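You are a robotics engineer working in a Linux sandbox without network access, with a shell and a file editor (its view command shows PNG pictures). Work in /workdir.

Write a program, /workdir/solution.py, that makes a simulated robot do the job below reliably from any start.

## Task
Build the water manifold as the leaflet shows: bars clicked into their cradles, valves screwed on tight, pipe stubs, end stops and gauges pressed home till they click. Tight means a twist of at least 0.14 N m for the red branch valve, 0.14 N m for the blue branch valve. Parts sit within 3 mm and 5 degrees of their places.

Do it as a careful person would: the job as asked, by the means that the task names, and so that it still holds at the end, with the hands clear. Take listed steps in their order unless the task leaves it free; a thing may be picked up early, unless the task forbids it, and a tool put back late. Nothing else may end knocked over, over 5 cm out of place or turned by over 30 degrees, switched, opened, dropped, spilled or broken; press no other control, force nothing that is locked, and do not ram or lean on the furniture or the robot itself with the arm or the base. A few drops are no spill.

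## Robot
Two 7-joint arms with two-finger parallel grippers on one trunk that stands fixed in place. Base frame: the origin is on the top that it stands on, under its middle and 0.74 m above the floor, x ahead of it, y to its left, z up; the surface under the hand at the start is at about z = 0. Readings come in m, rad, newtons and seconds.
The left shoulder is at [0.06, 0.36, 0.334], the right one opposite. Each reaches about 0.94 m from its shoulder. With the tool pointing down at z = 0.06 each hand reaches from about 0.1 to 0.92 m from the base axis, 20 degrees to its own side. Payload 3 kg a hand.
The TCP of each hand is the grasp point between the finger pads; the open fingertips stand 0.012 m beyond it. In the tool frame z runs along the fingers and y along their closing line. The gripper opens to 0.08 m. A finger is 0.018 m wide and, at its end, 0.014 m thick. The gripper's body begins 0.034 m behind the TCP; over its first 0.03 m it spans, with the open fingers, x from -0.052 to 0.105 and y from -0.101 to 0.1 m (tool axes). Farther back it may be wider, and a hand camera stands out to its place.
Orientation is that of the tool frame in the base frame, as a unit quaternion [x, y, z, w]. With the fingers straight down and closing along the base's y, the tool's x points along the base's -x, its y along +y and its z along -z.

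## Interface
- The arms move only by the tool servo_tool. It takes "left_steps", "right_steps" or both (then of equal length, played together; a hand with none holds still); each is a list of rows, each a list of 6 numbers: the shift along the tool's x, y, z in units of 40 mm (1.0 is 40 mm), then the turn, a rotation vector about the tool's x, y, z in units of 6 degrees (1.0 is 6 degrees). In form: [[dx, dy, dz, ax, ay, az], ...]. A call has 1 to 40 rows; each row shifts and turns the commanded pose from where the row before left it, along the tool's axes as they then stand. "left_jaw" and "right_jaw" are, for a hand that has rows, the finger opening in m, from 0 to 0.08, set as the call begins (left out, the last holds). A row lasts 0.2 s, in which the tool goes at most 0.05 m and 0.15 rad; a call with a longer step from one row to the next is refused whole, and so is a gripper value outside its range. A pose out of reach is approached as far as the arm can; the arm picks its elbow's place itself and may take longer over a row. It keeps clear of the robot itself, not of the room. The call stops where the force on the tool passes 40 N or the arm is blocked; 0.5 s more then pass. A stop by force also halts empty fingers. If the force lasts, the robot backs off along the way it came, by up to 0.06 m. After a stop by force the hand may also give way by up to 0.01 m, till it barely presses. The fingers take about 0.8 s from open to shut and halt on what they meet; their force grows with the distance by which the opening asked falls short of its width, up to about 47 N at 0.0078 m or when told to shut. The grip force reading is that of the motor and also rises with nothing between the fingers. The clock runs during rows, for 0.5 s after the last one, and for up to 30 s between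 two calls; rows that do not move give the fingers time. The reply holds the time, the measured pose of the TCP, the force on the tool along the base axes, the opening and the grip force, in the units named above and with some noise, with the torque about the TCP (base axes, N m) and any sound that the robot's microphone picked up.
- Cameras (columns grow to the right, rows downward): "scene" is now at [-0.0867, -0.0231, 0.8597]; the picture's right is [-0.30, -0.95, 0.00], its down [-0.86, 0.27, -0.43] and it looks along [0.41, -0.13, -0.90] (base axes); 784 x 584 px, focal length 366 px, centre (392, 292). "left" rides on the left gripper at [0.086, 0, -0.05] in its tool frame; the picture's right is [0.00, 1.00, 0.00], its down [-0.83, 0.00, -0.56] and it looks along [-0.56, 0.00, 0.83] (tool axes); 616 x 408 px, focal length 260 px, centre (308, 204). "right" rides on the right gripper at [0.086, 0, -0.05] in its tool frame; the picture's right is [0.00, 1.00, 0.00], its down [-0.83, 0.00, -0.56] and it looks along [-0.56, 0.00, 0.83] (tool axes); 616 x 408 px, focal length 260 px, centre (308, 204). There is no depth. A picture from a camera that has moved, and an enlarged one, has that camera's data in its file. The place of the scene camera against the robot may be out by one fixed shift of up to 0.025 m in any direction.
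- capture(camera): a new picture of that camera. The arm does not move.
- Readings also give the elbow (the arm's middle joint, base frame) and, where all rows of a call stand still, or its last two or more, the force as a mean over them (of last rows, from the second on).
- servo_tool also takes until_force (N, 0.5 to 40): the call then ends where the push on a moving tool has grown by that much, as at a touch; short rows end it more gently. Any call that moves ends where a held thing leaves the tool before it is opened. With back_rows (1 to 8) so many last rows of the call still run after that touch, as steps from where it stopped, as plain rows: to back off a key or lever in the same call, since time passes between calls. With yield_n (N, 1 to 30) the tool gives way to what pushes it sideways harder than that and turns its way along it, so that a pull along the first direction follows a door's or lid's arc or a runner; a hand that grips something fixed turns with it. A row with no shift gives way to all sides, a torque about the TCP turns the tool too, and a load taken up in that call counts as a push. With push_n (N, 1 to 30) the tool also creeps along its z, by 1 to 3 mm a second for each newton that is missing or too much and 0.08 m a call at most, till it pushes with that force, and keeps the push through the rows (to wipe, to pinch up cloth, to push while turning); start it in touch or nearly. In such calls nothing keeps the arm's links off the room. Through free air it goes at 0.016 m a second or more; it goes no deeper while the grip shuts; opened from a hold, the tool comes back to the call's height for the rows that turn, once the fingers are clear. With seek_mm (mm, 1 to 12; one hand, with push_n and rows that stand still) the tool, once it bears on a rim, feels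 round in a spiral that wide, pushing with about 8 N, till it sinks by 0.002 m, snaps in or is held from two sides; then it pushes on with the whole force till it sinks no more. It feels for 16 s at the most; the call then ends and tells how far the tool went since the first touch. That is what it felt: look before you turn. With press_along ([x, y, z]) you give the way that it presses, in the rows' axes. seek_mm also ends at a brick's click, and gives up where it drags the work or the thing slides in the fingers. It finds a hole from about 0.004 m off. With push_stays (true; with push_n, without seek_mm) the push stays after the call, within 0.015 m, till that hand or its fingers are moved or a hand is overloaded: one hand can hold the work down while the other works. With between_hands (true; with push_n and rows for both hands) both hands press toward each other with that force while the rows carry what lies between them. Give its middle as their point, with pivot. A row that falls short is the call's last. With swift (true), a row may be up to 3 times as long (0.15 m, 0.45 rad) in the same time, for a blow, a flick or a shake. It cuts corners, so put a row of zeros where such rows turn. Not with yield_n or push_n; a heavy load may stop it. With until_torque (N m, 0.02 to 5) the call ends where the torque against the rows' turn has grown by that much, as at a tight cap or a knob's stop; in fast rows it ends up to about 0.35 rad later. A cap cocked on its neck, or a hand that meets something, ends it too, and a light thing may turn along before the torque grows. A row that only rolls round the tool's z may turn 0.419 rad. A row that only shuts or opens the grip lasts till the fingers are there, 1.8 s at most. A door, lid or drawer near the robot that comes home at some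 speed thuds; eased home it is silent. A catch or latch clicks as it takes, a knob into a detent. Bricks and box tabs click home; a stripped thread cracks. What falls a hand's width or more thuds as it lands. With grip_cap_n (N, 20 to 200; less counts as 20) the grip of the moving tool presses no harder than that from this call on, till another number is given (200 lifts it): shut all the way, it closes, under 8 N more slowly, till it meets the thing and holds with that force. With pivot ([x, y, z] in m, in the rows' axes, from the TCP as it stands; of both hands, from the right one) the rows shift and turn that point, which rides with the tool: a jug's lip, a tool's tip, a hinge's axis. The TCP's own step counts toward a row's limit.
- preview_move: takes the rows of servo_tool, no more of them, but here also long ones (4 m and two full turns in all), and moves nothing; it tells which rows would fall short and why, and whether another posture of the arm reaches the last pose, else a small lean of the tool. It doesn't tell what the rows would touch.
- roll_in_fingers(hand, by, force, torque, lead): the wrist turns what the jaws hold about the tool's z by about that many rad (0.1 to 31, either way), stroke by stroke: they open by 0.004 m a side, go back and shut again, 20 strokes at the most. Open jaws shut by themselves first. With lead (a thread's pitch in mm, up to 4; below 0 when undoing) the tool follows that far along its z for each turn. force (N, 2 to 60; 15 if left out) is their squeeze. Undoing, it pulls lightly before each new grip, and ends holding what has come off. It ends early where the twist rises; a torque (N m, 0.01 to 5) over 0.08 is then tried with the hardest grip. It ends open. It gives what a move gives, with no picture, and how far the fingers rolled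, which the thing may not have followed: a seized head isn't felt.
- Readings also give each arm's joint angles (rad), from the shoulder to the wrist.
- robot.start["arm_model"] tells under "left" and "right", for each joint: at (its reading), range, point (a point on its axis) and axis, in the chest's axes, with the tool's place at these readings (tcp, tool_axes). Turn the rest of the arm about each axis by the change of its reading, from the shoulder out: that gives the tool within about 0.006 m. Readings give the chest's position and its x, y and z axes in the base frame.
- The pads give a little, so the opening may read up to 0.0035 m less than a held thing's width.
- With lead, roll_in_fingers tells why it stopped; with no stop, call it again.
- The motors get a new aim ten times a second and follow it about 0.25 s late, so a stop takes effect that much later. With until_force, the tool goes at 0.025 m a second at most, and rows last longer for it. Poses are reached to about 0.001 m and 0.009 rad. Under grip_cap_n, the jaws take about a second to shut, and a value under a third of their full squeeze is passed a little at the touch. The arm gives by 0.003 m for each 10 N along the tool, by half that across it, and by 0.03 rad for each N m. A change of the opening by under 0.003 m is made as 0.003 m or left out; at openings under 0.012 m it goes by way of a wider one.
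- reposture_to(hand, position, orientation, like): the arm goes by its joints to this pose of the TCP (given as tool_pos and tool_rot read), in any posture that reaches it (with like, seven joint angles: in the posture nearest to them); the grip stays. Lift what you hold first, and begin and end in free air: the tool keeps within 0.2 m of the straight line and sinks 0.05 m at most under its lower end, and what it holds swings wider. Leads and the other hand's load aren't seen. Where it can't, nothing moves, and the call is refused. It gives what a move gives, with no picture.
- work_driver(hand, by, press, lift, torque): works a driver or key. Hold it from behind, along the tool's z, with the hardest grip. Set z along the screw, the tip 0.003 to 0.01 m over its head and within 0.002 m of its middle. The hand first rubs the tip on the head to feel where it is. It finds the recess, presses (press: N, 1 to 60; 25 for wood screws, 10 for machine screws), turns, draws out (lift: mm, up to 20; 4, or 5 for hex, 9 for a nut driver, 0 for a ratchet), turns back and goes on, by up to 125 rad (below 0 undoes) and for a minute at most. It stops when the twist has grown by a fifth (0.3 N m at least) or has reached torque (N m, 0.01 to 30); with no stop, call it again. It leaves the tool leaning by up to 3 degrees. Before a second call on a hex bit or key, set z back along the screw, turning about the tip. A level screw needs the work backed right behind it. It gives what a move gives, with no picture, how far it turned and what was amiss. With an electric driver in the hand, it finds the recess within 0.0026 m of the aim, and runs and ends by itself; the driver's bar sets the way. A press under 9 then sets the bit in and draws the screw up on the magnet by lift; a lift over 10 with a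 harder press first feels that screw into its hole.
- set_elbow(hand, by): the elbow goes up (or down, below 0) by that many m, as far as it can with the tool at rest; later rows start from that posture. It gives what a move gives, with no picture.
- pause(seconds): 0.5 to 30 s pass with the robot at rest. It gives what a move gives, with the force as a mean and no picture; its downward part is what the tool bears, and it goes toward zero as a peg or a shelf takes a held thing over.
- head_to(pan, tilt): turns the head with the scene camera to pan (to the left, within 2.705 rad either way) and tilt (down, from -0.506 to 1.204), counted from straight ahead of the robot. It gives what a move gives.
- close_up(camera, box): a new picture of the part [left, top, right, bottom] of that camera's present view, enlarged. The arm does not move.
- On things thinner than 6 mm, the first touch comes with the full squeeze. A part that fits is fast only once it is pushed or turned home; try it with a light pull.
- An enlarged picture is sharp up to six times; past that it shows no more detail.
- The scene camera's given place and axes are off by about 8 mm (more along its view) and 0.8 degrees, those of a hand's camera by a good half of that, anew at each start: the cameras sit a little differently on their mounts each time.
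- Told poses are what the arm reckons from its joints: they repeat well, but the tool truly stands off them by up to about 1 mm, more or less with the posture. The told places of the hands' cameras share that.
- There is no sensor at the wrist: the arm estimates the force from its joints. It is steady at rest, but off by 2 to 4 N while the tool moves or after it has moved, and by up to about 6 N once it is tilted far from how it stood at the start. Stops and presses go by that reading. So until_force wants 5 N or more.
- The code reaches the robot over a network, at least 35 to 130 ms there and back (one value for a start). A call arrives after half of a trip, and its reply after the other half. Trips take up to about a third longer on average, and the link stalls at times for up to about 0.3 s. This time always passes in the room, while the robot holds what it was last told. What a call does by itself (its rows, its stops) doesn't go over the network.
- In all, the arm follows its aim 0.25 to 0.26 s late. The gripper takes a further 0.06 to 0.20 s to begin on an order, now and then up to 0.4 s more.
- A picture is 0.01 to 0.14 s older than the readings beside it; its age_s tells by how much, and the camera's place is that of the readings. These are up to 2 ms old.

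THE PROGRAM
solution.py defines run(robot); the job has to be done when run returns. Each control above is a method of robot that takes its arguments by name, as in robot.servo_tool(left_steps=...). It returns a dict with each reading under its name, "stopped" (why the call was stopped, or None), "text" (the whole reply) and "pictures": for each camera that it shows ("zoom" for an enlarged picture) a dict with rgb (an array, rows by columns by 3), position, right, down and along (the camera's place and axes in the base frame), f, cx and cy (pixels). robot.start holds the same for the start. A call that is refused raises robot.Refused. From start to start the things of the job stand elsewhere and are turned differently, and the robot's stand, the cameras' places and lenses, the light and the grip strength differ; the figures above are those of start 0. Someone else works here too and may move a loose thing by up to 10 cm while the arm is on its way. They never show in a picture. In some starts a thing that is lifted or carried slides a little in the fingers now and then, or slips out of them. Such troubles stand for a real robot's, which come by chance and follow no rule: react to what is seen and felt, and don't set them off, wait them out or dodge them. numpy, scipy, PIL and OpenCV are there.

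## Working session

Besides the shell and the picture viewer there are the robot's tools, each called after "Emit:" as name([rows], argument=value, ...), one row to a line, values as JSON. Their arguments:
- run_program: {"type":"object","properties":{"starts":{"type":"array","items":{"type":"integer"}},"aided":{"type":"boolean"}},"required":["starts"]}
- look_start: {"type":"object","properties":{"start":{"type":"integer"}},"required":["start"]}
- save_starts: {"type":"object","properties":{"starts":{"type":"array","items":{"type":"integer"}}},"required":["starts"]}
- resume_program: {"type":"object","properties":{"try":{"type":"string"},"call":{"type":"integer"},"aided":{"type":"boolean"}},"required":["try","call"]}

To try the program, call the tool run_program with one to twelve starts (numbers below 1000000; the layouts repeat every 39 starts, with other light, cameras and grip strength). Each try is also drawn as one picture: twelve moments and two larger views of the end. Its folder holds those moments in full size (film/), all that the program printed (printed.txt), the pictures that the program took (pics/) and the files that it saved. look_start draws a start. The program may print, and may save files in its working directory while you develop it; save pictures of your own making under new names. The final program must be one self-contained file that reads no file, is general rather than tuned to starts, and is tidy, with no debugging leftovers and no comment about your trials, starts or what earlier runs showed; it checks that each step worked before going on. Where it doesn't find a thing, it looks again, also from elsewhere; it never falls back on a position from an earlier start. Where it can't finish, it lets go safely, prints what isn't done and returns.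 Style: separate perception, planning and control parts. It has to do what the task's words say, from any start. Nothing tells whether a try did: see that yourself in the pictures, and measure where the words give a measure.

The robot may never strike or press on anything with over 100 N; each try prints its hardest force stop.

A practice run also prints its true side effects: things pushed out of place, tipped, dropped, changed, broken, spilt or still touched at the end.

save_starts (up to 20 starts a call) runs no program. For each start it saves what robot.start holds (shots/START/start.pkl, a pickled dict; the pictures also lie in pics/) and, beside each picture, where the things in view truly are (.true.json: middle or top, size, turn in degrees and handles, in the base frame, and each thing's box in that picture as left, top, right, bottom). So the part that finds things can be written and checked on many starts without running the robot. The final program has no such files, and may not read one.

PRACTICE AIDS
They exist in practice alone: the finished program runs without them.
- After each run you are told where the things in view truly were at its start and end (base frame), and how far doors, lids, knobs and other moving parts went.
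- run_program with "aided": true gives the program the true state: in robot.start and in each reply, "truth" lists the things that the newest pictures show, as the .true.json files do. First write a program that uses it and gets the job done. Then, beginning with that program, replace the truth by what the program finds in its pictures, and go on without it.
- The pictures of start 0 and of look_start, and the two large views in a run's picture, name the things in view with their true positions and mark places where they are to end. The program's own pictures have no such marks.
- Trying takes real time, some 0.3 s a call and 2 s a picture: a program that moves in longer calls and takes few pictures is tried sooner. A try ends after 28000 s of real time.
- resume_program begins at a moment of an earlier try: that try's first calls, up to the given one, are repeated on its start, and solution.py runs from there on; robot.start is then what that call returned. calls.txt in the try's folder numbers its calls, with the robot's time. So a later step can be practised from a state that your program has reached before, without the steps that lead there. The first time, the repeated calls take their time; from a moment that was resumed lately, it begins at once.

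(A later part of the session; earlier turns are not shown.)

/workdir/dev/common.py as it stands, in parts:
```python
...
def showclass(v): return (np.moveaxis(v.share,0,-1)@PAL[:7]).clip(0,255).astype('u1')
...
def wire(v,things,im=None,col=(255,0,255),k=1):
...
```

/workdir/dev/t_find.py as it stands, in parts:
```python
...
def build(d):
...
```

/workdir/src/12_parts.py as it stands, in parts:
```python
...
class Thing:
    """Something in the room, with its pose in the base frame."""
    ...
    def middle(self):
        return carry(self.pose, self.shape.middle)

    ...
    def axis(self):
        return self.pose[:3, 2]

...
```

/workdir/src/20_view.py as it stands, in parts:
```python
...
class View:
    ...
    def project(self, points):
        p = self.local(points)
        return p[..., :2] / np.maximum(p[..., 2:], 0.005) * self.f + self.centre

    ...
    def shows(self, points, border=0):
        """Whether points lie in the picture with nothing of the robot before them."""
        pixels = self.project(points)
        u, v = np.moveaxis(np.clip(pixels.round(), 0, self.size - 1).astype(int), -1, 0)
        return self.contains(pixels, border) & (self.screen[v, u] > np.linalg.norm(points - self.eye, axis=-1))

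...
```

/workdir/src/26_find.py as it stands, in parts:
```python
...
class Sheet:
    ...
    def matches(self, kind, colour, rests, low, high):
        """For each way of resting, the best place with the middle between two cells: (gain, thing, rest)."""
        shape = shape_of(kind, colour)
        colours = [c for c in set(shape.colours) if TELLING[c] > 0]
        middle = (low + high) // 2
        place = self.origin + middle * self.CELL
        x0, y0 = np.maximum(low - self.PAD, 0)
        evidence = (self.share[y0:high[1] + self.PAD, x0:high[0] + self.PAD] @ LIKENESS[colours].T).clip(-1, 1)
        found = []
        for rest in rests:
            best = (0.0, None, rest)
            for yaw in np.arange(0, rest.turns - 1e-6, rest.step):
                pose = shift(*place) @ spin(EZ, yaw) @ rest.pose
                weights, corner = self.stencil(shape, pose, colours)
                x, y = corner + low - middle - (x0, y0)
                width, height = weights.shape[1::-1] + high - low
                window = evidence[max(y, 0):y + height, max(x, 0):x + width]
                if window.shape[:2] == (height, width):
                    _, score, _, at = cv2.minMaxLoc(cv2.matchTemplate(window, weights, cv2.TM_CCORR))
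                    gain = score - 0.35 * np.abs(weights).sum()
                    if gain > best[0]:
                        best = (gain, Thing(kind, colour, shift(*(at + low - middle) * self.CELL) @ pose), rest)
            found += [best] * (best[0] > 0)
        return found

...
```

```bash
cd /workdir && cat src/40_kin.py src/42_room.py src/44_station.py
```

```text
# ======================================================================================
# Planning: the arms
# ======================================================================================

def angle_about(axis, u, v):
    """The turn about the axis that brings u to v."""
    dot = (u * v).sum(-1) - (u @ axis) * (v @ axis)
    return np.arctan2(np.cross(u, v) @ axis, dot)


def two_turns(a, b, u, v, side):
    """Angles with rot(a) rot(b) u = v for crossing axes, and whether they exist."""
    c = a @ b
    alpha = (c * (u @ b) - v @ a) / (c * c - 1)
    beta = (c * (v @ a) - u @ b) / (c * c - 1)
    rest = ((u * u).sum(-1) - alpha ** 2 - beta ** 2 - 2 * alpha * beta * c) / (1 - c * c)
    gamma = side * np.sqrt(np.maximum(rest, 0))
    z = alpha[..., None] * a + beta[..., None] * b + gamma[..., None] * np.cross(a, b)
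    return angle_about(a, z, v), angle_about(b, u, z), rest > 0


# Balls that cover an arm standing straight up: link, place from the shoulder, radius (mm).
ARM_BALLS = np.array([
    (0, 0, -75, 0, 60), (0, 0, -30, 0, 60), (0, 0, -30, -60, 58), (0, 0, 0, -120, 58),
    (1, 0, 30, 0, 60), (1, 0, 75, 0, 60), (1, 0, 30, 60, 58), (1, 0, 0, 120, 58), (1, 0, 0, 170, 58),
    (2, 0, 0, 220, 60), (2, 35, 25, 272, 60), (2, 82, 60, 316, 56), (2, 82, 20, 316, 56),
    (3, 82, -20, 316, 56), (3, 82, -60, 316, 56), (3, 35, -25, 360, 60), (3, 0, 0, 415, 60),
    (4, 0, 0, 475, 60), (4, 0, 45, 520, 52), (4, 0, 80, 570, 38), (4, 0, 90, 615, 38), (4, 0, 90, 655, 40),
    (4, 0, 80, 700, 54), (4, 0, 45, 700, 54),
    (5, 0, 0, 700, 54), (5, 45, 0, 705, 56), (5, 88, 0, 735, 52), (5, 88, 0, 690, 50)])
# Balls in the tool's frame: the last link, then the hand, which only the other arm takes for balls.
WRIST_BALLS = np.array([(0, 0, -160, 48), (0, 0, -130, 48), (0, -68, -126, 27), (0, 72, -118, 14)])
HAND_BALLS = np.array([(0, y, -70, 50) for y in (-70, 0, 70)] + [(85, 0, -70, 32), (0, 35, -10, 32), (0, -35, -10, 32)])
UPRIGHT = np.array([0, 0, 0, 0, 0, np.pi, 0])


class Arm:
    """Kinematics of one arm, from the model that the robot gives."""

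    def __init__(self, start, hand):
        model = start["arm_model"][hand]
        chest = frame(np.array(start["chest axes"]).T, start["chest position"])
        self.hand, self.side = hand, 1 if hand == "left" else -1
        self.rest = np.array(model["at"])
        self.low, self.high = np.array(model["range"]).T
        self.points = carry(chest, model["point"])
        self.axes = unit(np.array(model["axis"]) @ chest[:3, :3].T)
        axes = Rotation.from_matrix(np.array(model["tool_axes"]).T).as_matrix()
        self.tool = chest @ frame(axes, model["tcp"])
        self.shoulder = self.points[0]
        self.foot = self.shoulder * (1, 1, 0)
        upright, on_tool = self.links(UPRIGHT), np.concatenate([WRIST_BALLS, HAND_BALLS]) * MM
        self.ball_links = np.r_[ARM_BALLS[:, 0], np.full(len(on_tool), 6)]
        self.ball_radii = np.r_[ARM_BALLS[:, 4] * MM, on_tool[:, 3]]
        self.ball_places = np.r_[[carry(inverse(upright[b[0]]), self.shoulder + b[1:4] * MM) for b in ARM_BALLS],
                                 carry(self.tool, on_tool[:, :3])]

    def links(self, q):
        """How each of the seven links stands moved from the model's posture."""
        q = np.asarray(q, float)
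        T, out = np.eye(4), []
        for i in range(7):
            T = T @ spin(self.axes[i], q[..., i] - self.rest[i], self.points[i])
            out.append(T)
        return out

    def tool_pose(self, q):
        return self.links(q)[-1] @ self.tool

    def balls(self, q):
        """Middles and radii of the balls that cover the arm."""
        middles = [carry(T, self.ball_places[self.ball_links == k]) for k, T in enumerate(self.links(q))]
        middles = np.concatenate(middles, -2)
        return np.concatenate([middles, np.broadcast_to(self.ball_radii[:, None], middles[..., :1].shape)], -1)

    def follow(self, q, poses):
        """Postures near a stack of given ones for nearby tool poses, and whether they reach them."""
        for _ in range(4):
            links = self.links(q)
            tool = links[-1] @ self.tool
            miss = np.c_[poses[:, :3, 3] - tool[:, :3, 3],
                         0.3 * rotvec(poses[:, :3, :3] @ np.swapaxes(tool[:, :3, :3], 1, 2))]
            axes = np.stack([T[:, :3, :3] @ a for T, a in zip(links, self.axes)], 1)
            points = np.stack([carry(T, p) for T, p in zip(links, self.points)], 1)
            Jt = np.concatenate([np.cross(axes, tool[:, None, :3, 3] - points), 0.3 * axes], -1)
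            free = np.clip(np.minimum(q - self.low, self.high - q) / 0.15, 0.02, 1)[..., None] * Jt
            step = (free @ np.linalg.solve(np.swapaxes(Jt, 1, 2) @ free + 1e-5 * np.eye(6), miss[..., None]))[..., 0]
            q = np.clip(q + step.clip(-0.3, 0.3), self.low, self.high)
        return q, np.linalg.norm(miss, axis=1) < 0.5 * MM

    def postures(self, poses, last_joint=None):
        """All postures for a stack of tool poses, the last joint sampled: (pose index, q)."""
        a, p = self.axes, self.points
        shoulder, wrist = p[0], p[4]
        if last_joint is None:
            last_joint = np.linspace(self.low[6] + 0.05, self.high[6] - 0.05, 48)
        t7 = np.broadcast_to(last_joint - self.rest[6], (len(poses), np.shape(last_joint)[-1]))
        G = (poses @ inverse(self.tool))[:, None] @ spin(a[6], -t7, p[6])
        index = np.repeat(np.arange(len(poses)), t7.shape[1])
        G, t7 = G.reshape(-1, 4, 4), t7.ravel()
        u, v = wrist - p[3], shoulder - p[3]
        ru, rv = np.linalg.norm(np.cross(u, a[3])), np.linalg.norm(np.cross(v, a[3]))
        span = ((carry(G, wrist) - shoulder) ** 2).sum(-1) - ((u - v) @ a[3]) ** 2
        cosine = (ru ** 2 + rv ** 2 - span) / (2 * ru * rv)
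        t4 = angle_about(a[3], u, v) - np.arccos(np.clip(cosine, -1, 1))
        t4 = self.within_range(t4, 3)
        keep = (np.abs(cosine) < 1) & (t4 + self.rest[3] < self.high[3])
        index, G, t4, t7 = index[keep], G[keep], t4[keep], t7[keep]
        seen_from_forearm = carry(spin(a[3], -t4, p[3]), shoulder) - wrist
        seen_from_hand = carry(inverse(G), shoulder) - wrist
        found = []
        for wrist_side in (1, -1):
            t5, t6, real = two_turns(a[4], a[5], seen_from_hand, seen_from_forearm, wrist_side)
            R = G[:, :3, :3] @ rot(a[5], -t6) @ rot(a[4], -t5) @ rot(a[3], -t4)
            for shoulder_side in (1, -1):
                t1, t2, _ = two_turns(a[0], a[1], a[2], R @ a[2], shoulder_side)
                t3 = angle_about(a[2], a[3], rot(a[1], -t2) @ rot(a[0], -t1) @ R @ a[3])
                t = self.within_range(np.stack([t1, t2, t3, t4, t5, t6, t7], -1), slice(None))
                ok = real & (t + self.rest < self.high).all(-1)
                found.append((index[ok], t[ok] + self.rest))
        return np.concatenate([f[0] for f in found]), np.concatenate([f[1] for f in found])

    def within_range(self, turn, joint):
        floor = self.low[joint] - self.rest[joint]
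        return (turn - floor) % (2 * np.pi) + floor

    def margin(self, q):
        return np.minimum(q - self.low, self.high - q).min(-1)

    def strain(self, q):
        """How awkward postures are: near joint ends, stretched, or with the elbow swung round."""
        room = np.minimum(q - self.low, self.high - q)
        near_ends = (np.maximum(1 - room / (0.4, 0.3, 0.4, 0.2, 0.4, 0.3, 0.5), 0) ** 2).sum(-1)
        stretched = np.maximum(1 - q[..., 3], 0) ** 2
        return 3 * near_ends + 8 * stretched + 0.35 * q[..., 2] ** 2 + 0.25 * q[..., 4] ** 2


# ======================================================================================
# Planning: free ways for an arm
# ======================================================================================

AMPLE = 30 * MM  # more clearance than this is not worked out
LINK_MARGIN = 12 * MM  # the links keep this much farther off than the hand


@dataclass
class Load:
    """What a hand is like on a way: its opening, and the thing in it with its pose in the tool's frame."""
    opening: float
    thing: Thing = None
    hold: np.ndarray = None

    def shape(self):
        return hand_shape(round(self.opening / MM))

    def points(self):
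        points = self.thing.shape.points
        return carry(self.hold, points[::1 + len(points) // 300])


class Room:
    """What one arm has to keep clear of."""

    def __init__(self, arm, things, other_balls, bench):
        self.arm, self.other_balls, self.bench = arm, other_balls, bench
        self.points = np.concatenate([t.points for t in things])
        self.tree = KDTree(self.points)

    def hand_clearance(self, tools, load):
        """Room between the hand and the things, and between the hand and the bench, for each pose."""
        corners = carry(tools, load.shape.corners)
        low, high = corners.min(1) - AMPLE, corners.max(1) + AMPLE
        points = self.points[((self.points > low.min(0)) & (self.points < high.max(0))).all(1)]
        free = np.full(len(tools), AMPLE)
        for k, T in enumerate(tools):
            near = points[((points > low[k]) & (points < high[k])).all(1)]
            near = (near - T[:3, 3]) @ T[:3, :3]
            near = near[(np.abs(near - load.shape.middle) < np.ptp(load.shape.corners, axis=0) / 2 + AMPLE).all(1)]
            if len(near):
                free[k] = min(AMPLE, load.shape.distance(near).min())
        return free, corners[..., 2].min(1)

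    def nearest(self, points, limit=AMPLE):
        return np.minimum(self.tree.query(points, distance_upper_bound=limit)[0], limit)

    def link_clearance(self, q, load):
        """Room round the links, and between the hand and the robot, less the links' margin."""
        balls, tools = self.arm.balls(q), self.arm.tool_pose(q)
        links = balls[:, :-len(HAND_BALLS)]
        far = links[:, self.arm.ball_links[:links.shape[1]] >= 2]
        free = (self.nearest(far[..., :3], 0.11) - far[..., 3]).min(1)
        (_, y0), (x1, y1) = self.bench
        outer = balls[:, self.arm.ball_links >= 2]
        x, y, z, r = np.moveaxis(outer, -1, 0)
        beside = np.maximum(np.minimum(y1 + 0.1 - y, y - y0 + 0.1), np.minimum(z - 0.35, y - y0 + 0.33))
        free = np.minimum.reduce([free, (np.minimum(x1 + 0.02 - x, beside) - r).min(1), (far[..., 2] - far[..., 3]).min(1)])
        trunk = balls[:, self.arm.ball_links <= 1]
        wrist = links[:, len(ARM_BALLS) - 6:]
        other = np.broadcast_to(self.other_balls, (len(q),) + self.other_balls.shape)
        for ours, theirs in ((wrist, trunk), (links, other)):
            apart = np.linalg.norm(ours[:, :, None, :3] - theirs[:, None, :, :3], axis=-1)
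            free = np.minimum(free, (apart - ours[:, :, None, 3] - theirs[:, None, :, 3]).min((1, 2)))
        rest = np.concatenate([trunk, other], 1)
        middles = (rest[..., :3] - tools[:, None, :3, 3]) @ tools[:, :3, :3]
        apart = load.shape.distance(middles.reshape(-1, 3)).reshape(len(q), -1) - 0.85 * rest[..., 3]
        if load.thing:
            held = load.thing.shape.distance(carry(inverse(load.hold), middles.reshape(-1, 3)))
            apart = np.minimum(apart, held.reshape(len(q), -1) - rest[..., 3])
        return np.minimum(free, apart.min(1)) - LINK_MARGIN

    def clearance(self, q, load):
        tools = self.arm.tool_pose(q)
        free = [*self.hand_clearance(tools, load), self.link_clearance(q, load)]
        if load.thing:
            points = carry(tools, load.points)
            free += [self.nearest(points).min(1) - 2 * MM, points[..., 2].min(1)]
        return np.minimum.reduce(free)


class Router:
    """Finds a way in joint space that keeps well clear, save near its two ends."""
    WANTED = 24 * MM

    def __init__(self, room, load, start, goal):
        self.room, self.arm, self.load, self.start, self.goal = room, room.arm, load, start, goal
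        ends = np.array([start, goal])
        self.end_tools = self.arm.tool_pose(ends)
        self.end_free = room.clearance(ends, load) - 2 * MM
        self.most_tilt = max(np.arccos(-self.end_tools[:, 2, 2].clip(-1, 1)).max() + 0.3, 1.2)
        self.known = {}

    def steps(self, a, b):
        n = int(np.abs(b - a) @ (0.7, 0.7, 0.5, 0.5, 0.25, 0.25, 0.13) / 0.016) + 2
        return a + np.linspace(0, 1, n)[:, None] * (b - a)

    def free(self, a, b):
        key = a.tobytes() + b.tobytes()
            q = self.steps(a, b)
            self.known[key] = self.all_free(q[len(q) // 2 % 5::5]) and self.all_free(q)

    def all_free(self, q):
        tools = self.arm.tool_pose(q)
        from_ends = np.linalg.norm(tools[:, None, :3, 3] - self.end_tools[:, :3, 3], axis=-1)
        wanted = np.minimum((self.end_free + 0.15 * np.maximum(from_ends - 0.05, 0)).min(1), self.WANTED)
        if self.load.thing:
            over_bench = (tools[:, :2, 3] > self.room.bench[0]) & (tools[:, :2, 3] < self.room.bench[1])
            if not over_bench.all() or np.arccos(-tools[:, 2, 2].clip(-1, 1)).max() > self.most_tilt:
                return False
        return bool((self.room.clearance(q, self.load) >= wanted).all())

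    def ladder(self, q):
        """A posture, and the same with the tool raised ever higher."""
        rungs, tool = [q], self.arm.tool_pose(q)
        for height in (0.04, 0.08, 0.13, 0.19, 0.26):
            rungs.append(self.arm.follow(rungs[-1][None], raised(tool, height)[None])[0][0])
            if not self.free(rungs[-2], rungs[-1]):
                return rungs[:-1]
        return rungs

    def route(self):
        """Postures from the start to the goal, or None."""
        if self.free(self.start, self.goal):
            return [self.start, self.goal]
        up, down = self.ladder(self.start), self.ladder(self.goal)
        pairs = sorted(itertools.product(range(len(up)), range(len(down))), key=lambda p: sum(p) + max(p))
        for i, j in pairs:
            if self.free(up[i], down[j]):
                return self.shorten(up[:i + 1] + down[j::-1])
        for i, j in pairs[::3]:
            middle = (up[i] + down[j]) / 2
            for q2, q4 in ((0.0, 2.3), (-0.4, 2.3), (-0.6, 2.0)):
                via = np.array([middle[0], q2, 0, q4, 0, np.pi - q4 - q2, middle[6]])
                if self.free(up[i], via) and self.free(via, down[j]):
                    return self.shorten(up[:i + 1] + [via] + down[j::-1])
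        return self.grow(up, down)

    def grow(self, up, down):
        """Grows a random tree from each end till the two meet."""
        random = np.random.default_rng(0)
        trees = [[ladder[:k + 1] for k in range(len(ladder))] for ladder in (up, down)]
        for k in range(500):
            ours, theirs = trees[k % 2], trees[1 - k % 2]
            share = random.random(7)
            aim = share * self.start + (1 - share) * self.goal + random.normal(0, 0.6, 7)
            aim = aim.clip(self.arm.low + 0.05, self.arm.high - 0.05)
            path = min(ours, key=lambda p: np.linalg.norm(p[-1] - aim))
            q = path[-1] + (aim - path[-1]) * min(1, random.uniform(0.2, 1) / np.linalg.norm(aim - path[-1]))
            if self.free(path[-1], q):
                ours.append(path + [q])
                other = min(theirs, key=lambda p: np.linalg.norm(p[-1] - q))
                if self.free(q, other[-1]):
                    whole = ours[-1] + other[::-1]
                    return self.shorten(whole[::-1] if k % 2 else whole)
        return None

    def shorten(self, path):
        short, k = [path[0]], 0
        while k < len(path) - 1:
            k = next(j for j in range(len(path) - 1, k, -1) if j == k + 1 or self.free(path[k], path[j]))
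            short.append(path[k])
        return short


# ======================================================================================
# Planning: where a hand can work
# ======================================================================================

@dataclass
class Station:
    """A tool pose to work at, with the posture from which the hand comes straight down to it."""
    hand: str
    tool: np.ndarray
    lift: float
    posture: np.ndarray
    cost: float

    @property
    def hover(self):
        return raised(self.tool, self.lift)


def crowding(room, tools, load, lift):
    """What it costs to bring the hand down to these poses past the things; inf where it can't."""
    cost = np.zeros(len(tools))
    for height in np.r_[0, np.arange(0.02, lift + 0.019, 0.02)]:
        ok = np.flatnonzero(np.isfinite(cost))
        if len(ok):
            free, over_bench = room.hand_clearance(raised(tools[ok], height), load)
            tight = np.where((free > 2 * MM) & (over_bench > 1.2 * MM), 5 * np.exp(-(free - 2 * MM) / (4 * MM)), np.inf)
            cost[ok] = np.maximum(cost[ok], tight)
    return cost


def stations(room, tools, load, lift, now):
    """The best station for each tool pose, or None; `now` is the arm's present posture."""
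    arm, best = room.arm, [None] * len(tools)
    costs = crowding(room, tools, load, lift)
    usable = np.flatnonzero(np.isfinite(costs))
    if not len(usable):
        return best
    index, q = arm.postures(tools[usable])
    keep = arm.margin(q) > 0.03
    index, q = usable[index[keep]], q[keep]
    travel = 0.03 * ((q - now) ** 2 @ (2, 2, 2, 1, 1, 1, 0.3))
    order = np.lexsort((arm.strain(q) + travel, index))
    index, q, travel = index[order], q[order], travel[order]
    rank = np.arange(len(index)) - np.searchsorted(index, index)
    for first, last in ((0, 2), (2, 8), (8, 32)):
        chosen = np.flatnonzero((rank >= first) & (rank < last) & np.array([b is None for b in best])[index])
        posture, worst = q[chosen], np.zeros(len(chosen))
        for height in np.linspace(0, lift, int(lift / 0.03) + 2):
            if not len(chosen):
                break
            posture, reached = arm.follow(posture, raised(tools[index[chosen]], height))
            free = room.link_clearance(posture, load)
            worst = np.maximum(worst, arm.strain(posture) + 3 * np.exp(-np.maximum(free, 0) / (10 * MM)))
            ok = reached & (arm.margin(posture) > 0.02) & (free > 0)
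            chosen, posture, worst = chosen[ok], posture[ok], worst[ok]
        for k, p, cost in zip(index[chosen], posture, worst + travel[chosen] + costs[index[chosen]]):
            if best[k] is None or cost < best[k].cost:
                best[k] = Station(arm.hand, tools[k], lift, p, cost)
    return best


def cheapest(options):
    return min((o for o in options if o is not None), key=lambda o: o.cost, default=None)
```

```bash
cd /workdir && cat src/60_body.py src/62_pilot.py dev/common.py dev/t_find.py dev/e7.py dev/mk.sh
```

```text
# ======================================================================================
# Control: the robot's calls
# ======================================================================================

class Setback(Exception):
    """A step did not work out, and the job may go on another way."""


class Body:
    """Moves the arms and keeps their newest readings."""

    def __init__(self, robot):
        self.robot, self.reading, self.reply = robot, dict(robot.start), {}
        self.arms = {hand: Arm(robot.start, hand) for hand in HANDS}

    def call(self, name, **arguments):
        self.reply = getattr(self.robot, name)(**arguments)
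        self.reading.update(self.reply)
        return self.reply

    def tool(self, hand):
        return frame(Rotation.from_quat(self.reading[hand + "_tool_rot"]).as_matrix(), self.reading[hand + "_tool_pos"])

    def posture(self, hand):
        return np.array(self.reading[hand + "_joint angles"])

    def width(self, hand):
        return self.reading[hand + "_gripper_width"]

    def force(self, hand):
        return np.array(self.reply.get(hand + "_mean force", self.reading[hand + "_force"]))

    def balls(self, hand):
        return self.arms[hand].balls(self.posture(hand))

    def rest(self, seconds=0.5):
        self.call("pause", seconds=seconds)

    def rows(self, hand, poses, step, turn):
        """Servo rows through a list of poses."""
        rows, here = [], self.tool(hand)
        for goal in poses:
            distance, angle = gap(here, goal)
            for pose in between(here, goal, int(max(distance / step, angle / turn)) + 1):
                move = inverse(here) @ pose
                rows.append([*move[:3, 3] / (40 * MM), *rotvec(move[:3, :3]) / (6 * DEG)])
                here = pose
        return np.array(rows).tolist()

    def servo(self, hand, rows, jaw=None, **options):
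        if jaw is not None:
            options[hand + "_jaw"] = float(jaw)
        return self.call("servo_tool", **{hand + "_steps": rows}, **options)

    def glide(self, hand, *poses, step=0.02, turn=0.1, still=0, **options):
        """Moves the tool on straight lines; tells why it was stopped, if it was."""
        rows = self.rows(hand, poses, step, turn) + [[0.0] * 6] * still
        for first in range(0, len(rows), 40):
            stopped = self.servo(hand, rows[first:first + 40], **options)["stopped"]
            if stopped:
                return stopped
        return None

    def stay(self, hand, rows=1, **options):
        return self.servo(hand, [[0.0] * 6] * rows, **options)

    def swing(self, hand, posture, tool=None, splits=2):
        """Goes by the joints to a posture, by halves where the robot finds no way at once."""
        arm = self.arms[hand]
        goal = arm.tool_pose(posture) if tool is None else tool
        try:
            reply = self.call("reposture_to", hand=hand, position=goal[:3, 3].tolist(), like=posture.tolist(),
                              orientation=Rotation.from_matrix(goal[:3, :3]).as_quat().tolist())
        except self.robot.Refused as refusal:
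            if not splits:
                raise Setback(f"the {hand} arm can't get there: {refusal}") from refusal
            self.swing(hand, (self.posture(hand) + posture) / 2, None, splits - 1)
            return self.swing(hand, posture, tool, splits - 1)
        if reply["stopped"]:
            raise Setback(f"the {hand} arm was stopped: {reply['stopped']}")
        return None

    def travel(self, hand, route, tool=None):
        """Follows a route of postures in legs that are nearly straight for the tool."""
        arm, legs = self.arms[hand], []
        for a, b in zip(route, route[1:]):
            for n in range(1, 9):
                ends = a + np.linspace(0, 1, 2 * n + 1)[:, None] * (b - a)
                places = arm.tool_pose(ends)[:, :3, 3]
                bulge = np.linalg.norm(places[1::2] - (places[:-1:2] + places[2::2]) / 2, axis=1)
                if bulge.max() < 0.04 and np.abs(b - a)[:6].max() / n < 1.3:
                    break
            legs += list(ends[2::2])
        for k, posture in enumerate(legs):
            self.swing(hand, posture, tool if k == len(legs) - 1 else None)

    def picture(self, hand, box=None):
        if box is None:
            return self.robot.capture(camera=hand)["pictures"][hand]
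        return self.robot.close_up(camera=hand, box=[float(v) for v in box])["pictures"]["zoom"]


# ======================================================================================
# Control: getting about and looking round
# ======================================================================================

PARKED = np.array([-0.9, -0.9, 0.0, 2.5, 0.0, 1.5, 0.0])
ALL_ROUND = np.arange(24) * 15 * DEG


def other(hand):
    return HANDS[hand == "left"]


class Pilot:
    """Takes the hands to places along free ways, one at a time, and looks from there."""

    def __init__(self, body):
        self.body = body
        self.scene = Scene([arm.foot for arm in body.arms.values()])
        self.cameras = {h: Camera(body.reading["pictures"][h], body.tool(h)) for h in HANDS}

    def room(self, hand, other_posture=None):
        arms = self.body.arms
        posture = self.body.posture(other(hand)) if other_posture is None else other_posture
        return Room(arms[hand], self.scene.things + self.scene.unseen, arms[other(hand)].balls(posture), self.scene.bench)

    def move(self, hand, posture, tool=None, load=None):
        load = load or Load(self.body.width(hand))
        route = Router(self.room(hand), load, self.body.posture(hand), posture).route()
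        if route is None:
            raise Setback(f"the {hand} arm has no free way")
        self.body.travel(hand, route, tool)

    def park(self, hand):
        if np.abs(self.body.posture(hand) - PARKED).max() > 0.2:
            self.move(hand, PARKED)

    def go(self, station, load=None):
        self.park(other(station.hand))
        self.move(station.hand, station.posture, station.hover, load)

    def shoot(self, hand, box=None):
        body = self.body
        own = body.balls(hand)[:len(ARM_BALLS)]
        return Shot(body.picture(hand, box), body.width(hand), np.concatenate([own, body.balls(other(hand))]))

    def shoot_from(self, hand, tools):
        """Pictures from the handiest of some tool poses; none if the hand can get to none."""
        load = Load(self.body.width(hand))
        station = cheapest(stations(self.room(hand, PARKED), tools, load, 0.0, self.body.posture(hand)))
        if station is None:
            return []
        try:
            self.go(station)
        except Setback:
            return []
        self.body.rest()
        return [self.shoot(hand)]

    def shoot_over(self, hand, x, y, height=0.45):
        return self.shoot_from(hand, self.cameras[hand].overhead((x, y, height), ALL_ROUND))

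    def find_board(self):
        """Looks down on the middle of the bench till the board is seen."""
        for hand, x, y in (("left", 0.33, 0.0), ("left", 0.3, 0.2), ("right", 0.3, -0.2), ("right", 0.4, 0.0)):
            camera = self.cameras[hand]
            for shot in self.shoot_over(hand, x, y, 0.5):
                camera.cast = colour_cast([shot.picture])
                found = discover([camera.view(shot)], [("board", WOOD)], self.scene.fixed, ((0.05, -0.6), (0.6, 0.6)))
                if found:
                    return found[0]
        raise Setback("the board is nowhere to be seen")

    def sweep(self, hand):
        """Pictures of one hand's half of the bench, and of the board from all sides."""
        side, camera, middle = self.body.arms[hand].side, self.cameras[hand], self.scene.board.middle
        places = [(0.2, middle[1] + side * 0.12), (0.42, middle[1] + side * 0.12), (0.52, middle[1] + side * 0.42),
                  (0.27, middle[1] + side * 0.45)] + [(0.08, side * 0.62)] * int(side * middle[1] > -0.15)
        wide = [shot for x, y in places for shot in self.shoot_over(hand, x, y)]
        near = [shot for yaw in ALL_ROUND[3::6] for shot in
                self.shoot_from(hand, camera.aimed(middle, 0.27, yaw + np.array([0, -20, 20]) * DEG))]
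        return wide, near
import sys,glob,json,pickle,time,os
sys.path.insert(0,'/workdir/dev')
from mont import mont,lab
for _f in sorted(glob.glob('/workdir/src/*.py')): exec(compile(open(_f).read(),_f,'exec'))
def loadpic(f):
    f=f.rsplit('.',1)[0] if f.endswith(('.png','.json')) else f
    d=json.load(open(f+'.json'))
    d={k:(np.array(v) if isinstance(v,list) else v) for k,v in d.items()}
    d['rgb']=np.ascontiguousarray(cv2.imread(f+'.png')[...,::-1]);return d
PAL=np.array([[60,90,60],[110,150,190],[0,220,255],[0,0,255],[255,60,0],[255,255,255],[110,110,110],[255,0,255]],float)
def showclass(v): return (np.moveaxis(v.share,0,-1)@PAL[:7]).clip(0,255).astype('u1')
def overlay(v,things,im=None,others=None,col=(0,255,0),k=1):
    im=np.ascontiguousarray(v.rgb[...,::-1]) if im is None else im
    if k!=1 and im.shape[1]==v.size[0]: im=cv2.resize(im,None,fx=k,fy=k,interpolation=cv2.INTER_CUBIC)
    for t in things:
        P,n,i=outline(v,t,others or things,count=900)
        for u in (v.project(P)+.5)*k-.5: im[int(round(u[1])),int(round(u[0]))]=col
    return im
def wire(v,things,im=None,col=(255,0,255),k=1):
    im=np.ascontiguousarray(v.rgb[...,::-1]) if im is None else im
    if k!=1 and im.shape[1]==v.size[0]: im=cv2.resize(im,None,fx=k,fy=k,interpolation=cv2.INTER_CUBIC)
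    for t in things:
        for s in t.shape.solids:
            c=carry(t.pose,s.corners)
            if v.local(c)[:,2].min()<0.005: continue
            u=cv2.convexHull(((v.project(c)+.5)*k-.5).astype('f4'))
            cv2.polylines(im,[(u*16).astype('i4')],True,col,1,cv2.LINE_AA,4)
    return im
def load_survey(d):
    D=pickle.load(open(d+'/survey.pkl','rb'))
    shots={h:[[Shot(dict(p,rgb=cv2.imdecode(p['rgb'],1)),o,b) for p,o,b in l] for l in D['shots'][h]] for h in HANDS}
    cams={}
    for h in HANDS:
        c=Camera.__new__(Camera);c.on_tool=D['on_tool'][h];c.mount=np.eye(4);c.cast=0.;cams[h]=c
    return D,shots,cams
def truth_of(s):
    out=[]
    for f in glob.glob('/workdir/shots/%d/pics/*.true.json'%(s%39)):
        for t in json.load(open(f))['things']:
            if not any(u['name']==t['name'] and np.linalg.norm(np.subtract(u['centre'],t['centre']))<0.005 for u in out): out.append(t)
    return out
def kind_of(name):
    w=name.split();return {'bar':'bar','valve':'valve','stub':w[0]+' stub','stop':'end stop','gauge':'gauge','holder':'rack'}.get(w[-1])
def draw(things,k=500):
    im=np.zeros((int(.95*k),int(1.9*k),3),'u1');f=lambda p:np.c_[(0.95-p[:,1])*k,(0.82-p[:,0])*k]
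    for t in things:
        for s in t.shape.solids:
            cv2.polylines(im,[(cv2.convexHull(f(carry(t.pose,s.corners)).astype('f4'))*16).astype('i4')],True,PAL[s.colour].tolist(),1,cv2.LINE_AA,4)
    return im
from common import *
def build(d):
    D,shots,cams=load_survey(d)
    sc=Scene([(0.06,.36,0),(0.06,-.36,0)]);W=[];N=[]
    for h in HANDS:
        c=cams[h];wide,near=shots[h];c.cast=colour_cast([x.picture for x in wide+near])
        vs=[c.view(x) for x in near+wide];board=Thing('board',WOOD,D['board'].copy())
        c.mount=calibrate(vs,board,sc.fixed);W+=vs[len(near):];N+=vs[:len(near)]
    sc.set_board(board);sc.set_leaflet(find_leaflet(W,board))
    return sc,W,N,D
def check(sc,s):
    for t in truth_of(s):
        kind=kind_of(t['name'])
        d,b=min([(np.linalg.norm(k.middle-t['centre']),k) for k in sc.loose if k.kind==kind]or[(9,None)],key=lambda a:a[0])
        if d>0.006 or abs(np.degrees(np.arccos(b.axis[2].clip(-1,1)))-t['tilt'])>15: print('   BAD',t['name'],t['centre'],t['tilt'],round(d,3))
if __name__=='__main__':
  ims=[]
  for d in sys.argv[1:]:
    s=int(d.split('start')[1]);t0=time.time();sc,W,N,D=build(d);t1=time.time()
    sc.update(W)
    extra=Counter((t.kind,t.colour) for t in sc.loose)-PARTS-Counter({('rack',WOOD):2})
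    print(s,len(sc.loose),'t',round(t1-t0,1),round(time.time()-t1,1),'missing',dict(sc.missing()),'extra',dict(extra),' '.join('%.2f'%agreement(p,W,sc.things)[0] for p in sc.loose))
    check(sc,s);ims.append(lab(draw(sc.things,400),s))
    pickle.dump([(t.kind,t.colour,t.pose) for t in sc.things],open('/workdir/v/scene%d.pkl'%s,'wb'))
  cv2.imwrite('/workdir/v/m.png',mont(ims,2))
def run(robot):
    t0=time.time();b=Body(robot);p=Pilot(b);start={k:v for k,v in robot.start.items() if k!='pictures'}
    p.scene.set_board(p.find_board());out={}
    for h in HANDS: out[h]=p.sweep(h)
    b.stay('right',jaw=0.0);g=b.reading['right_gripper_force']
    dump={h:[[(dict(s.picture,rgb=cv2.imencode('.png',s.picture['rgb'])[1]),s.opening,s.balls) for s in l] for l in out[h]] for h in HANDS}
    pickle.dump(dict(shots=dump,start=start,board=p.scene.board.pose,on_tool={h:c.on_tool for h,c in p.cameras.items()}),open('survey.pkl','wb'))
    print([len(l) for h in HANDS for l in out[h]],p.scene.board.pose[:2,3].round(3),'grip',g,round(time.time()-t0))
#!/bin/bash
# experiment build: mk.sh eN
cd /workdir; cat $(ls src/*.py | grep -v 'src/[789]') dev/x1.py dev/$1.py > solution.py
```

```bash
cd /workdir && python3 - <<'E'
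p='src/26_find.py';s=open(p).read()
s=s.replace("            found += [best] * (best[0] > 0)\n","            if best[1]:\n                found.append(best)\n")
open(p,'w').write(s)
E
cat dev/x1.py; (python3 dev/t_find.py runs/024_start[012] > v/a.txt 2>&1 & python3 dev/t_find.py runs/024_start[345] > v/b.txt 2>&1; wait; cat v/a.txt v/b.txt)
```

```text
import pickle,time
def D(x,y,z,yaw=0.,tilt=0.): return frame(rot(EZ,yaw*DEG)@rot(EY,tilt*DEG)@pointing_down(0),[x,y,z])
class X(Body):
    def __init__(s,robot,start=None):
        if start is not None:
            now=robot.start;s.robot=robot;s.reading=dict(start);s.reading.update(now);s.reply={};s.arms={h:Arm(start,h) for h in HANDS}
        else: super().__init__(robot)
        s.things=[Thing('mast',ANY,np.eye(4))]+[Thing('arm foot',ANY,shift(*a.foot)) for a in s.arms.values()]
        s.things+=[Thing('board',WOOD,shift(.316,-.15)),Thing('leaflet',WHITE,shift(.6,-.079)@spin(EZ,-.035)),Thing('box',ANY,np.eye(4),Shape([box(ANY,(350,430),(70,250),(0,105)),box(ANY,(400,440),(-560,-400),(0,105))],.01))]
        s.valve=Thing('valve',RED,shift(.2645,.068)@spin(EZ,np.pi))
        s.loose=[Thing('box',ANY,shift(x,y),Shape([box(ANY,(-32,32),(-32,32),(0,38))],.008)) for x,y in((.371,.022),(.334,.294),(.143,-.232),(.522,-.159))]
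        s.things+=s.loose+[s.valve]
        s.bench=np.array([[-.06,-.825],[.83,.525]])
    def room(s,h): return Room(s.arms[h],s.things,s.balls('left' if h=='right' else 'right'),s.bench)
    def to(s,h,q,T=None,load=None):
        t=time.process_time();r=Router(s.room(h),load or Load(s.width(h)),s.posture(h),q).route()
        t0=s.reading['t'];s.travel(h,r,T);print('  route',len(r),round(time.process_time()-t,2),'sim',round(s.reading['t']-t0,1),'dq',np.abs(s.posture(h)-q).max().round(3))
    def over(s,h,Ts,lift=0.06,opening=.05,load=None):
        Ts=np.array(Ts).reshape(-1,4,4);st=cheapest(stations(s.room(h),Ts,load or Load(opening),lift,s.posture(h)))
        print('  station',st.posture.round(2),round(st.cost,2));s.to(h,st.posture,st.hover,load);return st.tool
    def park(s,h): s.to(h,np.array([-0.9,-0.9,0,2.5,0,1.5,0]))
    def up(s,h,dz,**kw): return s.glide(h,raised(s.tool(h),dz),**kw)
    def zoom(s,h,z=1,c=(308,204)):
        w,hh=308/z,204/z;return s.picture(h,[c[0]-w,c[1]-hh,c[0]+w,c[1]+hh])
    def txt(s,h,tag=''):
        o='left' if h=='right' else 'right'
        t='|'.join(l for l in s.reply['text'].split('\n') if not any(k in l for k in('chest','head pan','joint angles','elbow','joints allow','tool_rot','moment','stops so far')) and not l.startswith(o))
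        print('>>',tag,t.replace(h+'_','').replace('tool_','').replace('gripper_','').replace(', ',',').replace('the force on the tool changed by as much as was asked; the commanded pose now lies on the row','')[:400])
0 23 t 3.4 22.4 missing {('valve', 3): 1} extra {('gauge', 5): 1, ('end stop', 2): 1} 0.88 0.89 0.70 0.67 0.66 0.70 0.62 0.68 0.63 0.65 0.70 0.67 0.77 0.65 0.55 0.59 0.89 0.77 0.74 0.62 0.61 0.79 -0.73
   BAD red branch valve [0.259, 0.068, 0.029] 0 0.12
   BAD end stop [0.592, 0.208, 0.013] 0 0.003
1 23 t 3.0 24.4 missing {} extra {('gauge', 5): 1} 0.85 0.88 0.59 0.55 0.52 0.88 0.67 0.79 0.68 0.55 0.51 0.62 0.66 0.53 0.83 0.86 0.49 0.79 0.84 0.64 0.69 0.99 0.49
   BAD end stop [0.53, 0.004, 0.013] 0 0.003
2 24 t 3.6 25.8 missing {} extra {('gauge', 5): 1, ('end stop', 2): 1} 0.92 0.84 0.81 0.83 0.79 0.61 0.67 0.67 0.74 0.60 0.63 0.59 0.59 0.72 0.85 0.76 0.65 0.43 0.91 0.71 0.72 0.76 0.74 0.58
3 22 t 3.4 23.1 missing {} extra {} 0.92 0.87 0.86 0.79 0.74 0.71 0.70 0.56 0.62 0.77 0.63 0.76 0.70 0.81 0.92 0.63 0.76 0.89 0.74 0.71 0.72 0.76
4 22 t 3.3 27.2 missing {('valve', 3): 1} extra {('end stop', 2): 1} 0.86 0.74 0.80 0.82 0.84 0.69 0.69 0.62 0.60 0.82 0.31 0.62 0.70 0.58 0.60 0.60 0.79 0.60 0.56 0.69 0.73 0.66
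   BAD red branch valve [0.302, 0.515, 0.029] 0 0.203
   BAD end stop [0.365, 0.617, 0.013] 0 0.002
   BAD end stop [0.389, 0.064, 0.013] 0 0.004
5 22 t 3.5 27.3 missing {('valve', 3): 1} extra {('end stop', 2): 1} 0.82 0.88 0.65 0.67 0.63 0.80 0.77 0.79 0.66 0.45 0.69 0.65 0.55 0.78 0.67 0.85 0.81 0.87 0.73 0.76 0.73 0.78
   BAD red branch valve [0.285, 0.06, 0.029] 0 0.179
```

```bash
cd /workdir && cat > dev/t_dbg.py <<'E'
from t_find import *
d=sys.argv[1];s=int(d.split('start')[1]);sc,W,N,D=build(d)
things=[Thing(*t) for t in pickle.load(open('v/scene%d.pkl'%s,'rb'))]
ims=[]
for a in sys.argv[2:]:
    p=np.array(list(map(float,a.split(',')))+[0.025])
    row=[]
    for v in W:
        if v.shows(p,20):
            u=v.project(p).astype(int);im=wire(v,[t for t in things if np.linalg.norm(t.middle-p)<.1],k=4);c=cv2.resize(showclass(v),None,fx=4,fy=4,interpolation=cv2.INTER_NEAREST)
            raw=cv2.resize(np.ascontiguousarray(v.rgb[...,::-1]),None,fx=4,fy=4,interpolation=cv2.INTER_CUBIC)
            f=lambda m:cv2.getRectSubPix(m,(200,200),(u*4).tolist())
            row.append(np.vstack([f(raw),f(im),f(c)]))
    ims+=row[:3]
cv2.imwrite('v/m.png',np.hstack(ims))
for t in things: 
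    if t.kind in('gauge','end stop'): print(t,t.middle.round(3),t.axis.round(1))
E
python3 dev/t_dbg.py runs/024_start0 0.259,0.068 0.592,0.208
```

```text
gauge [ 0.52  -0.159  0.02 ] [0. 0. 1.]
gauge [ 0.42  -0.693  0.02 ] [0. 0. 1.]
end stop [0.26  0.069 0.012] [0. 0. 1.]
end stop [ 0.497 -0.391  0.012] [0. 0. 1.]
end stop [0.477 0.183 0.012] [0. 0. 1.]
end stop [ 0.551 -0.341  0.012] [0. 0. 1.]
end stop [0.595 0.208 0.012] [-0.7  0.7  0. ]
gauge [ 0.419 -0.729  0.018] [0.  0.9 0.3]
```

View /workdir/v/m.png

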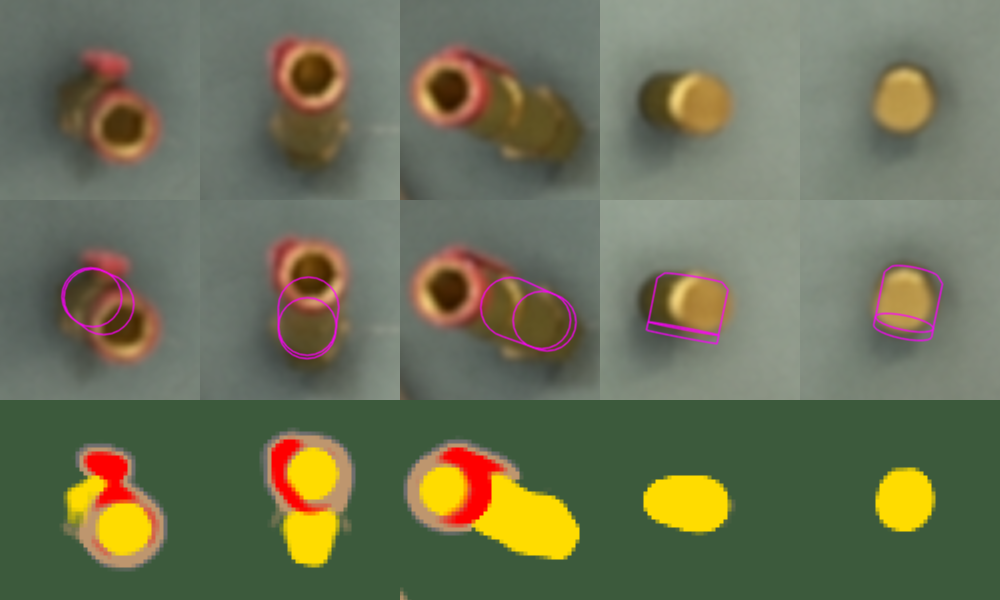

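```bash
cd /workdir && for f in $(ls runs/0[12]*/pics/*zoom*.json | awk 'NR%9==1' | head -12); do python3 - "$f" <<'E'
import sys,json,cv2
d=json.load(open(sys.argv[1]));im=cv2.imread(sys.argv[1].replace('.json','.png'))
print(sys.argv[1],im.shape,{k:d[k] for k in d if k not in('position','right','down','along')})
E
done; cat runs/024_start0/calls.txt | head -30 | cut -c1-150
```

```text
runs/010_start0/pics/005_zoom.json (408, 616, 3) {'f': 1173.1, 'cx': 308.0, 'cy': 204.0, 'age_s': 0.03}
runs/011_start0/pics/011_zoom.json (408, 616, 3) {'f': 260.5, 'cx': 308.0, 'cy': 204.0, 'age_s': 0.036}
runs/011_start0/pics/043_zoom.json (408, 616, 3) {'f': 521.0, 'cx': 308.0, 'cy': 92.0, 'age_s': 0.023}
runs/013_start0/pics/050_zoom.json (408, 616, 3) {'f': 521.0, 'cx': 308.0, 'cy': 92.0, 'age_s': 0.038}
runs/014_start0/pics/040_zoom.json (408, 616, 3) {'f': 521.0, 'cx': 308.0, 'cy': 92.0, 'age_s': 0.02}
runs/016_start0/pics/059_zoom.json (408, 616, 3) {'f': 521.0, 'cx': 308.0, 'cy': 92.0, 'age_s': 0.046}
runs/018_start0/pics/053_zoom.json (408, 616, 3) {'f': 521.0, 'cx': 308.0, 'cy': 92.0, 'age_s': 0.019}
runs/021_start0/pics/118_zoom.json (408, 616, 3) {'f': 521.0, 'cx': 308.0, 'cy': 92.0, 'age_s': 0.025}
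runs/023_start0/pics/156_zoom.json (408, 616, 3) {'f': 521.0, 'cx': 308.0, 'cy': 92.0, 'age_s': 0.035}
1 1.2 s reposture_to
2 2.6 s reposture_to
3 4.1 s reposture_to
4 6.0 s reposture_to
5 7.1 s pause
6 7.2 s capture
7 9.9 s reposture_to
8 10.9 s pause
9 11.0 s capture
10 13.3 s reposture_to
11 14.4 s pause
12 14.4 s capture
13 16.2 s reposture_to
14 17.4 s pause
15 17.5 s capture
16 19.7 s reposture_to
17 20.9 s pause
18 21.0 s capture
19 23.0 s reposture_to
20 24.9 s reposture_to
21 26.0 s pause
22 26.0 s capture
23 32.6 s reposture_to
24 33.7 s reposture_to
25 34.8 s pause
26 34.9 s capture
27 36.9 s reposture_to
28 37.9 s pause
29 38.0 s capture
30 41.5 s reposture_to
```

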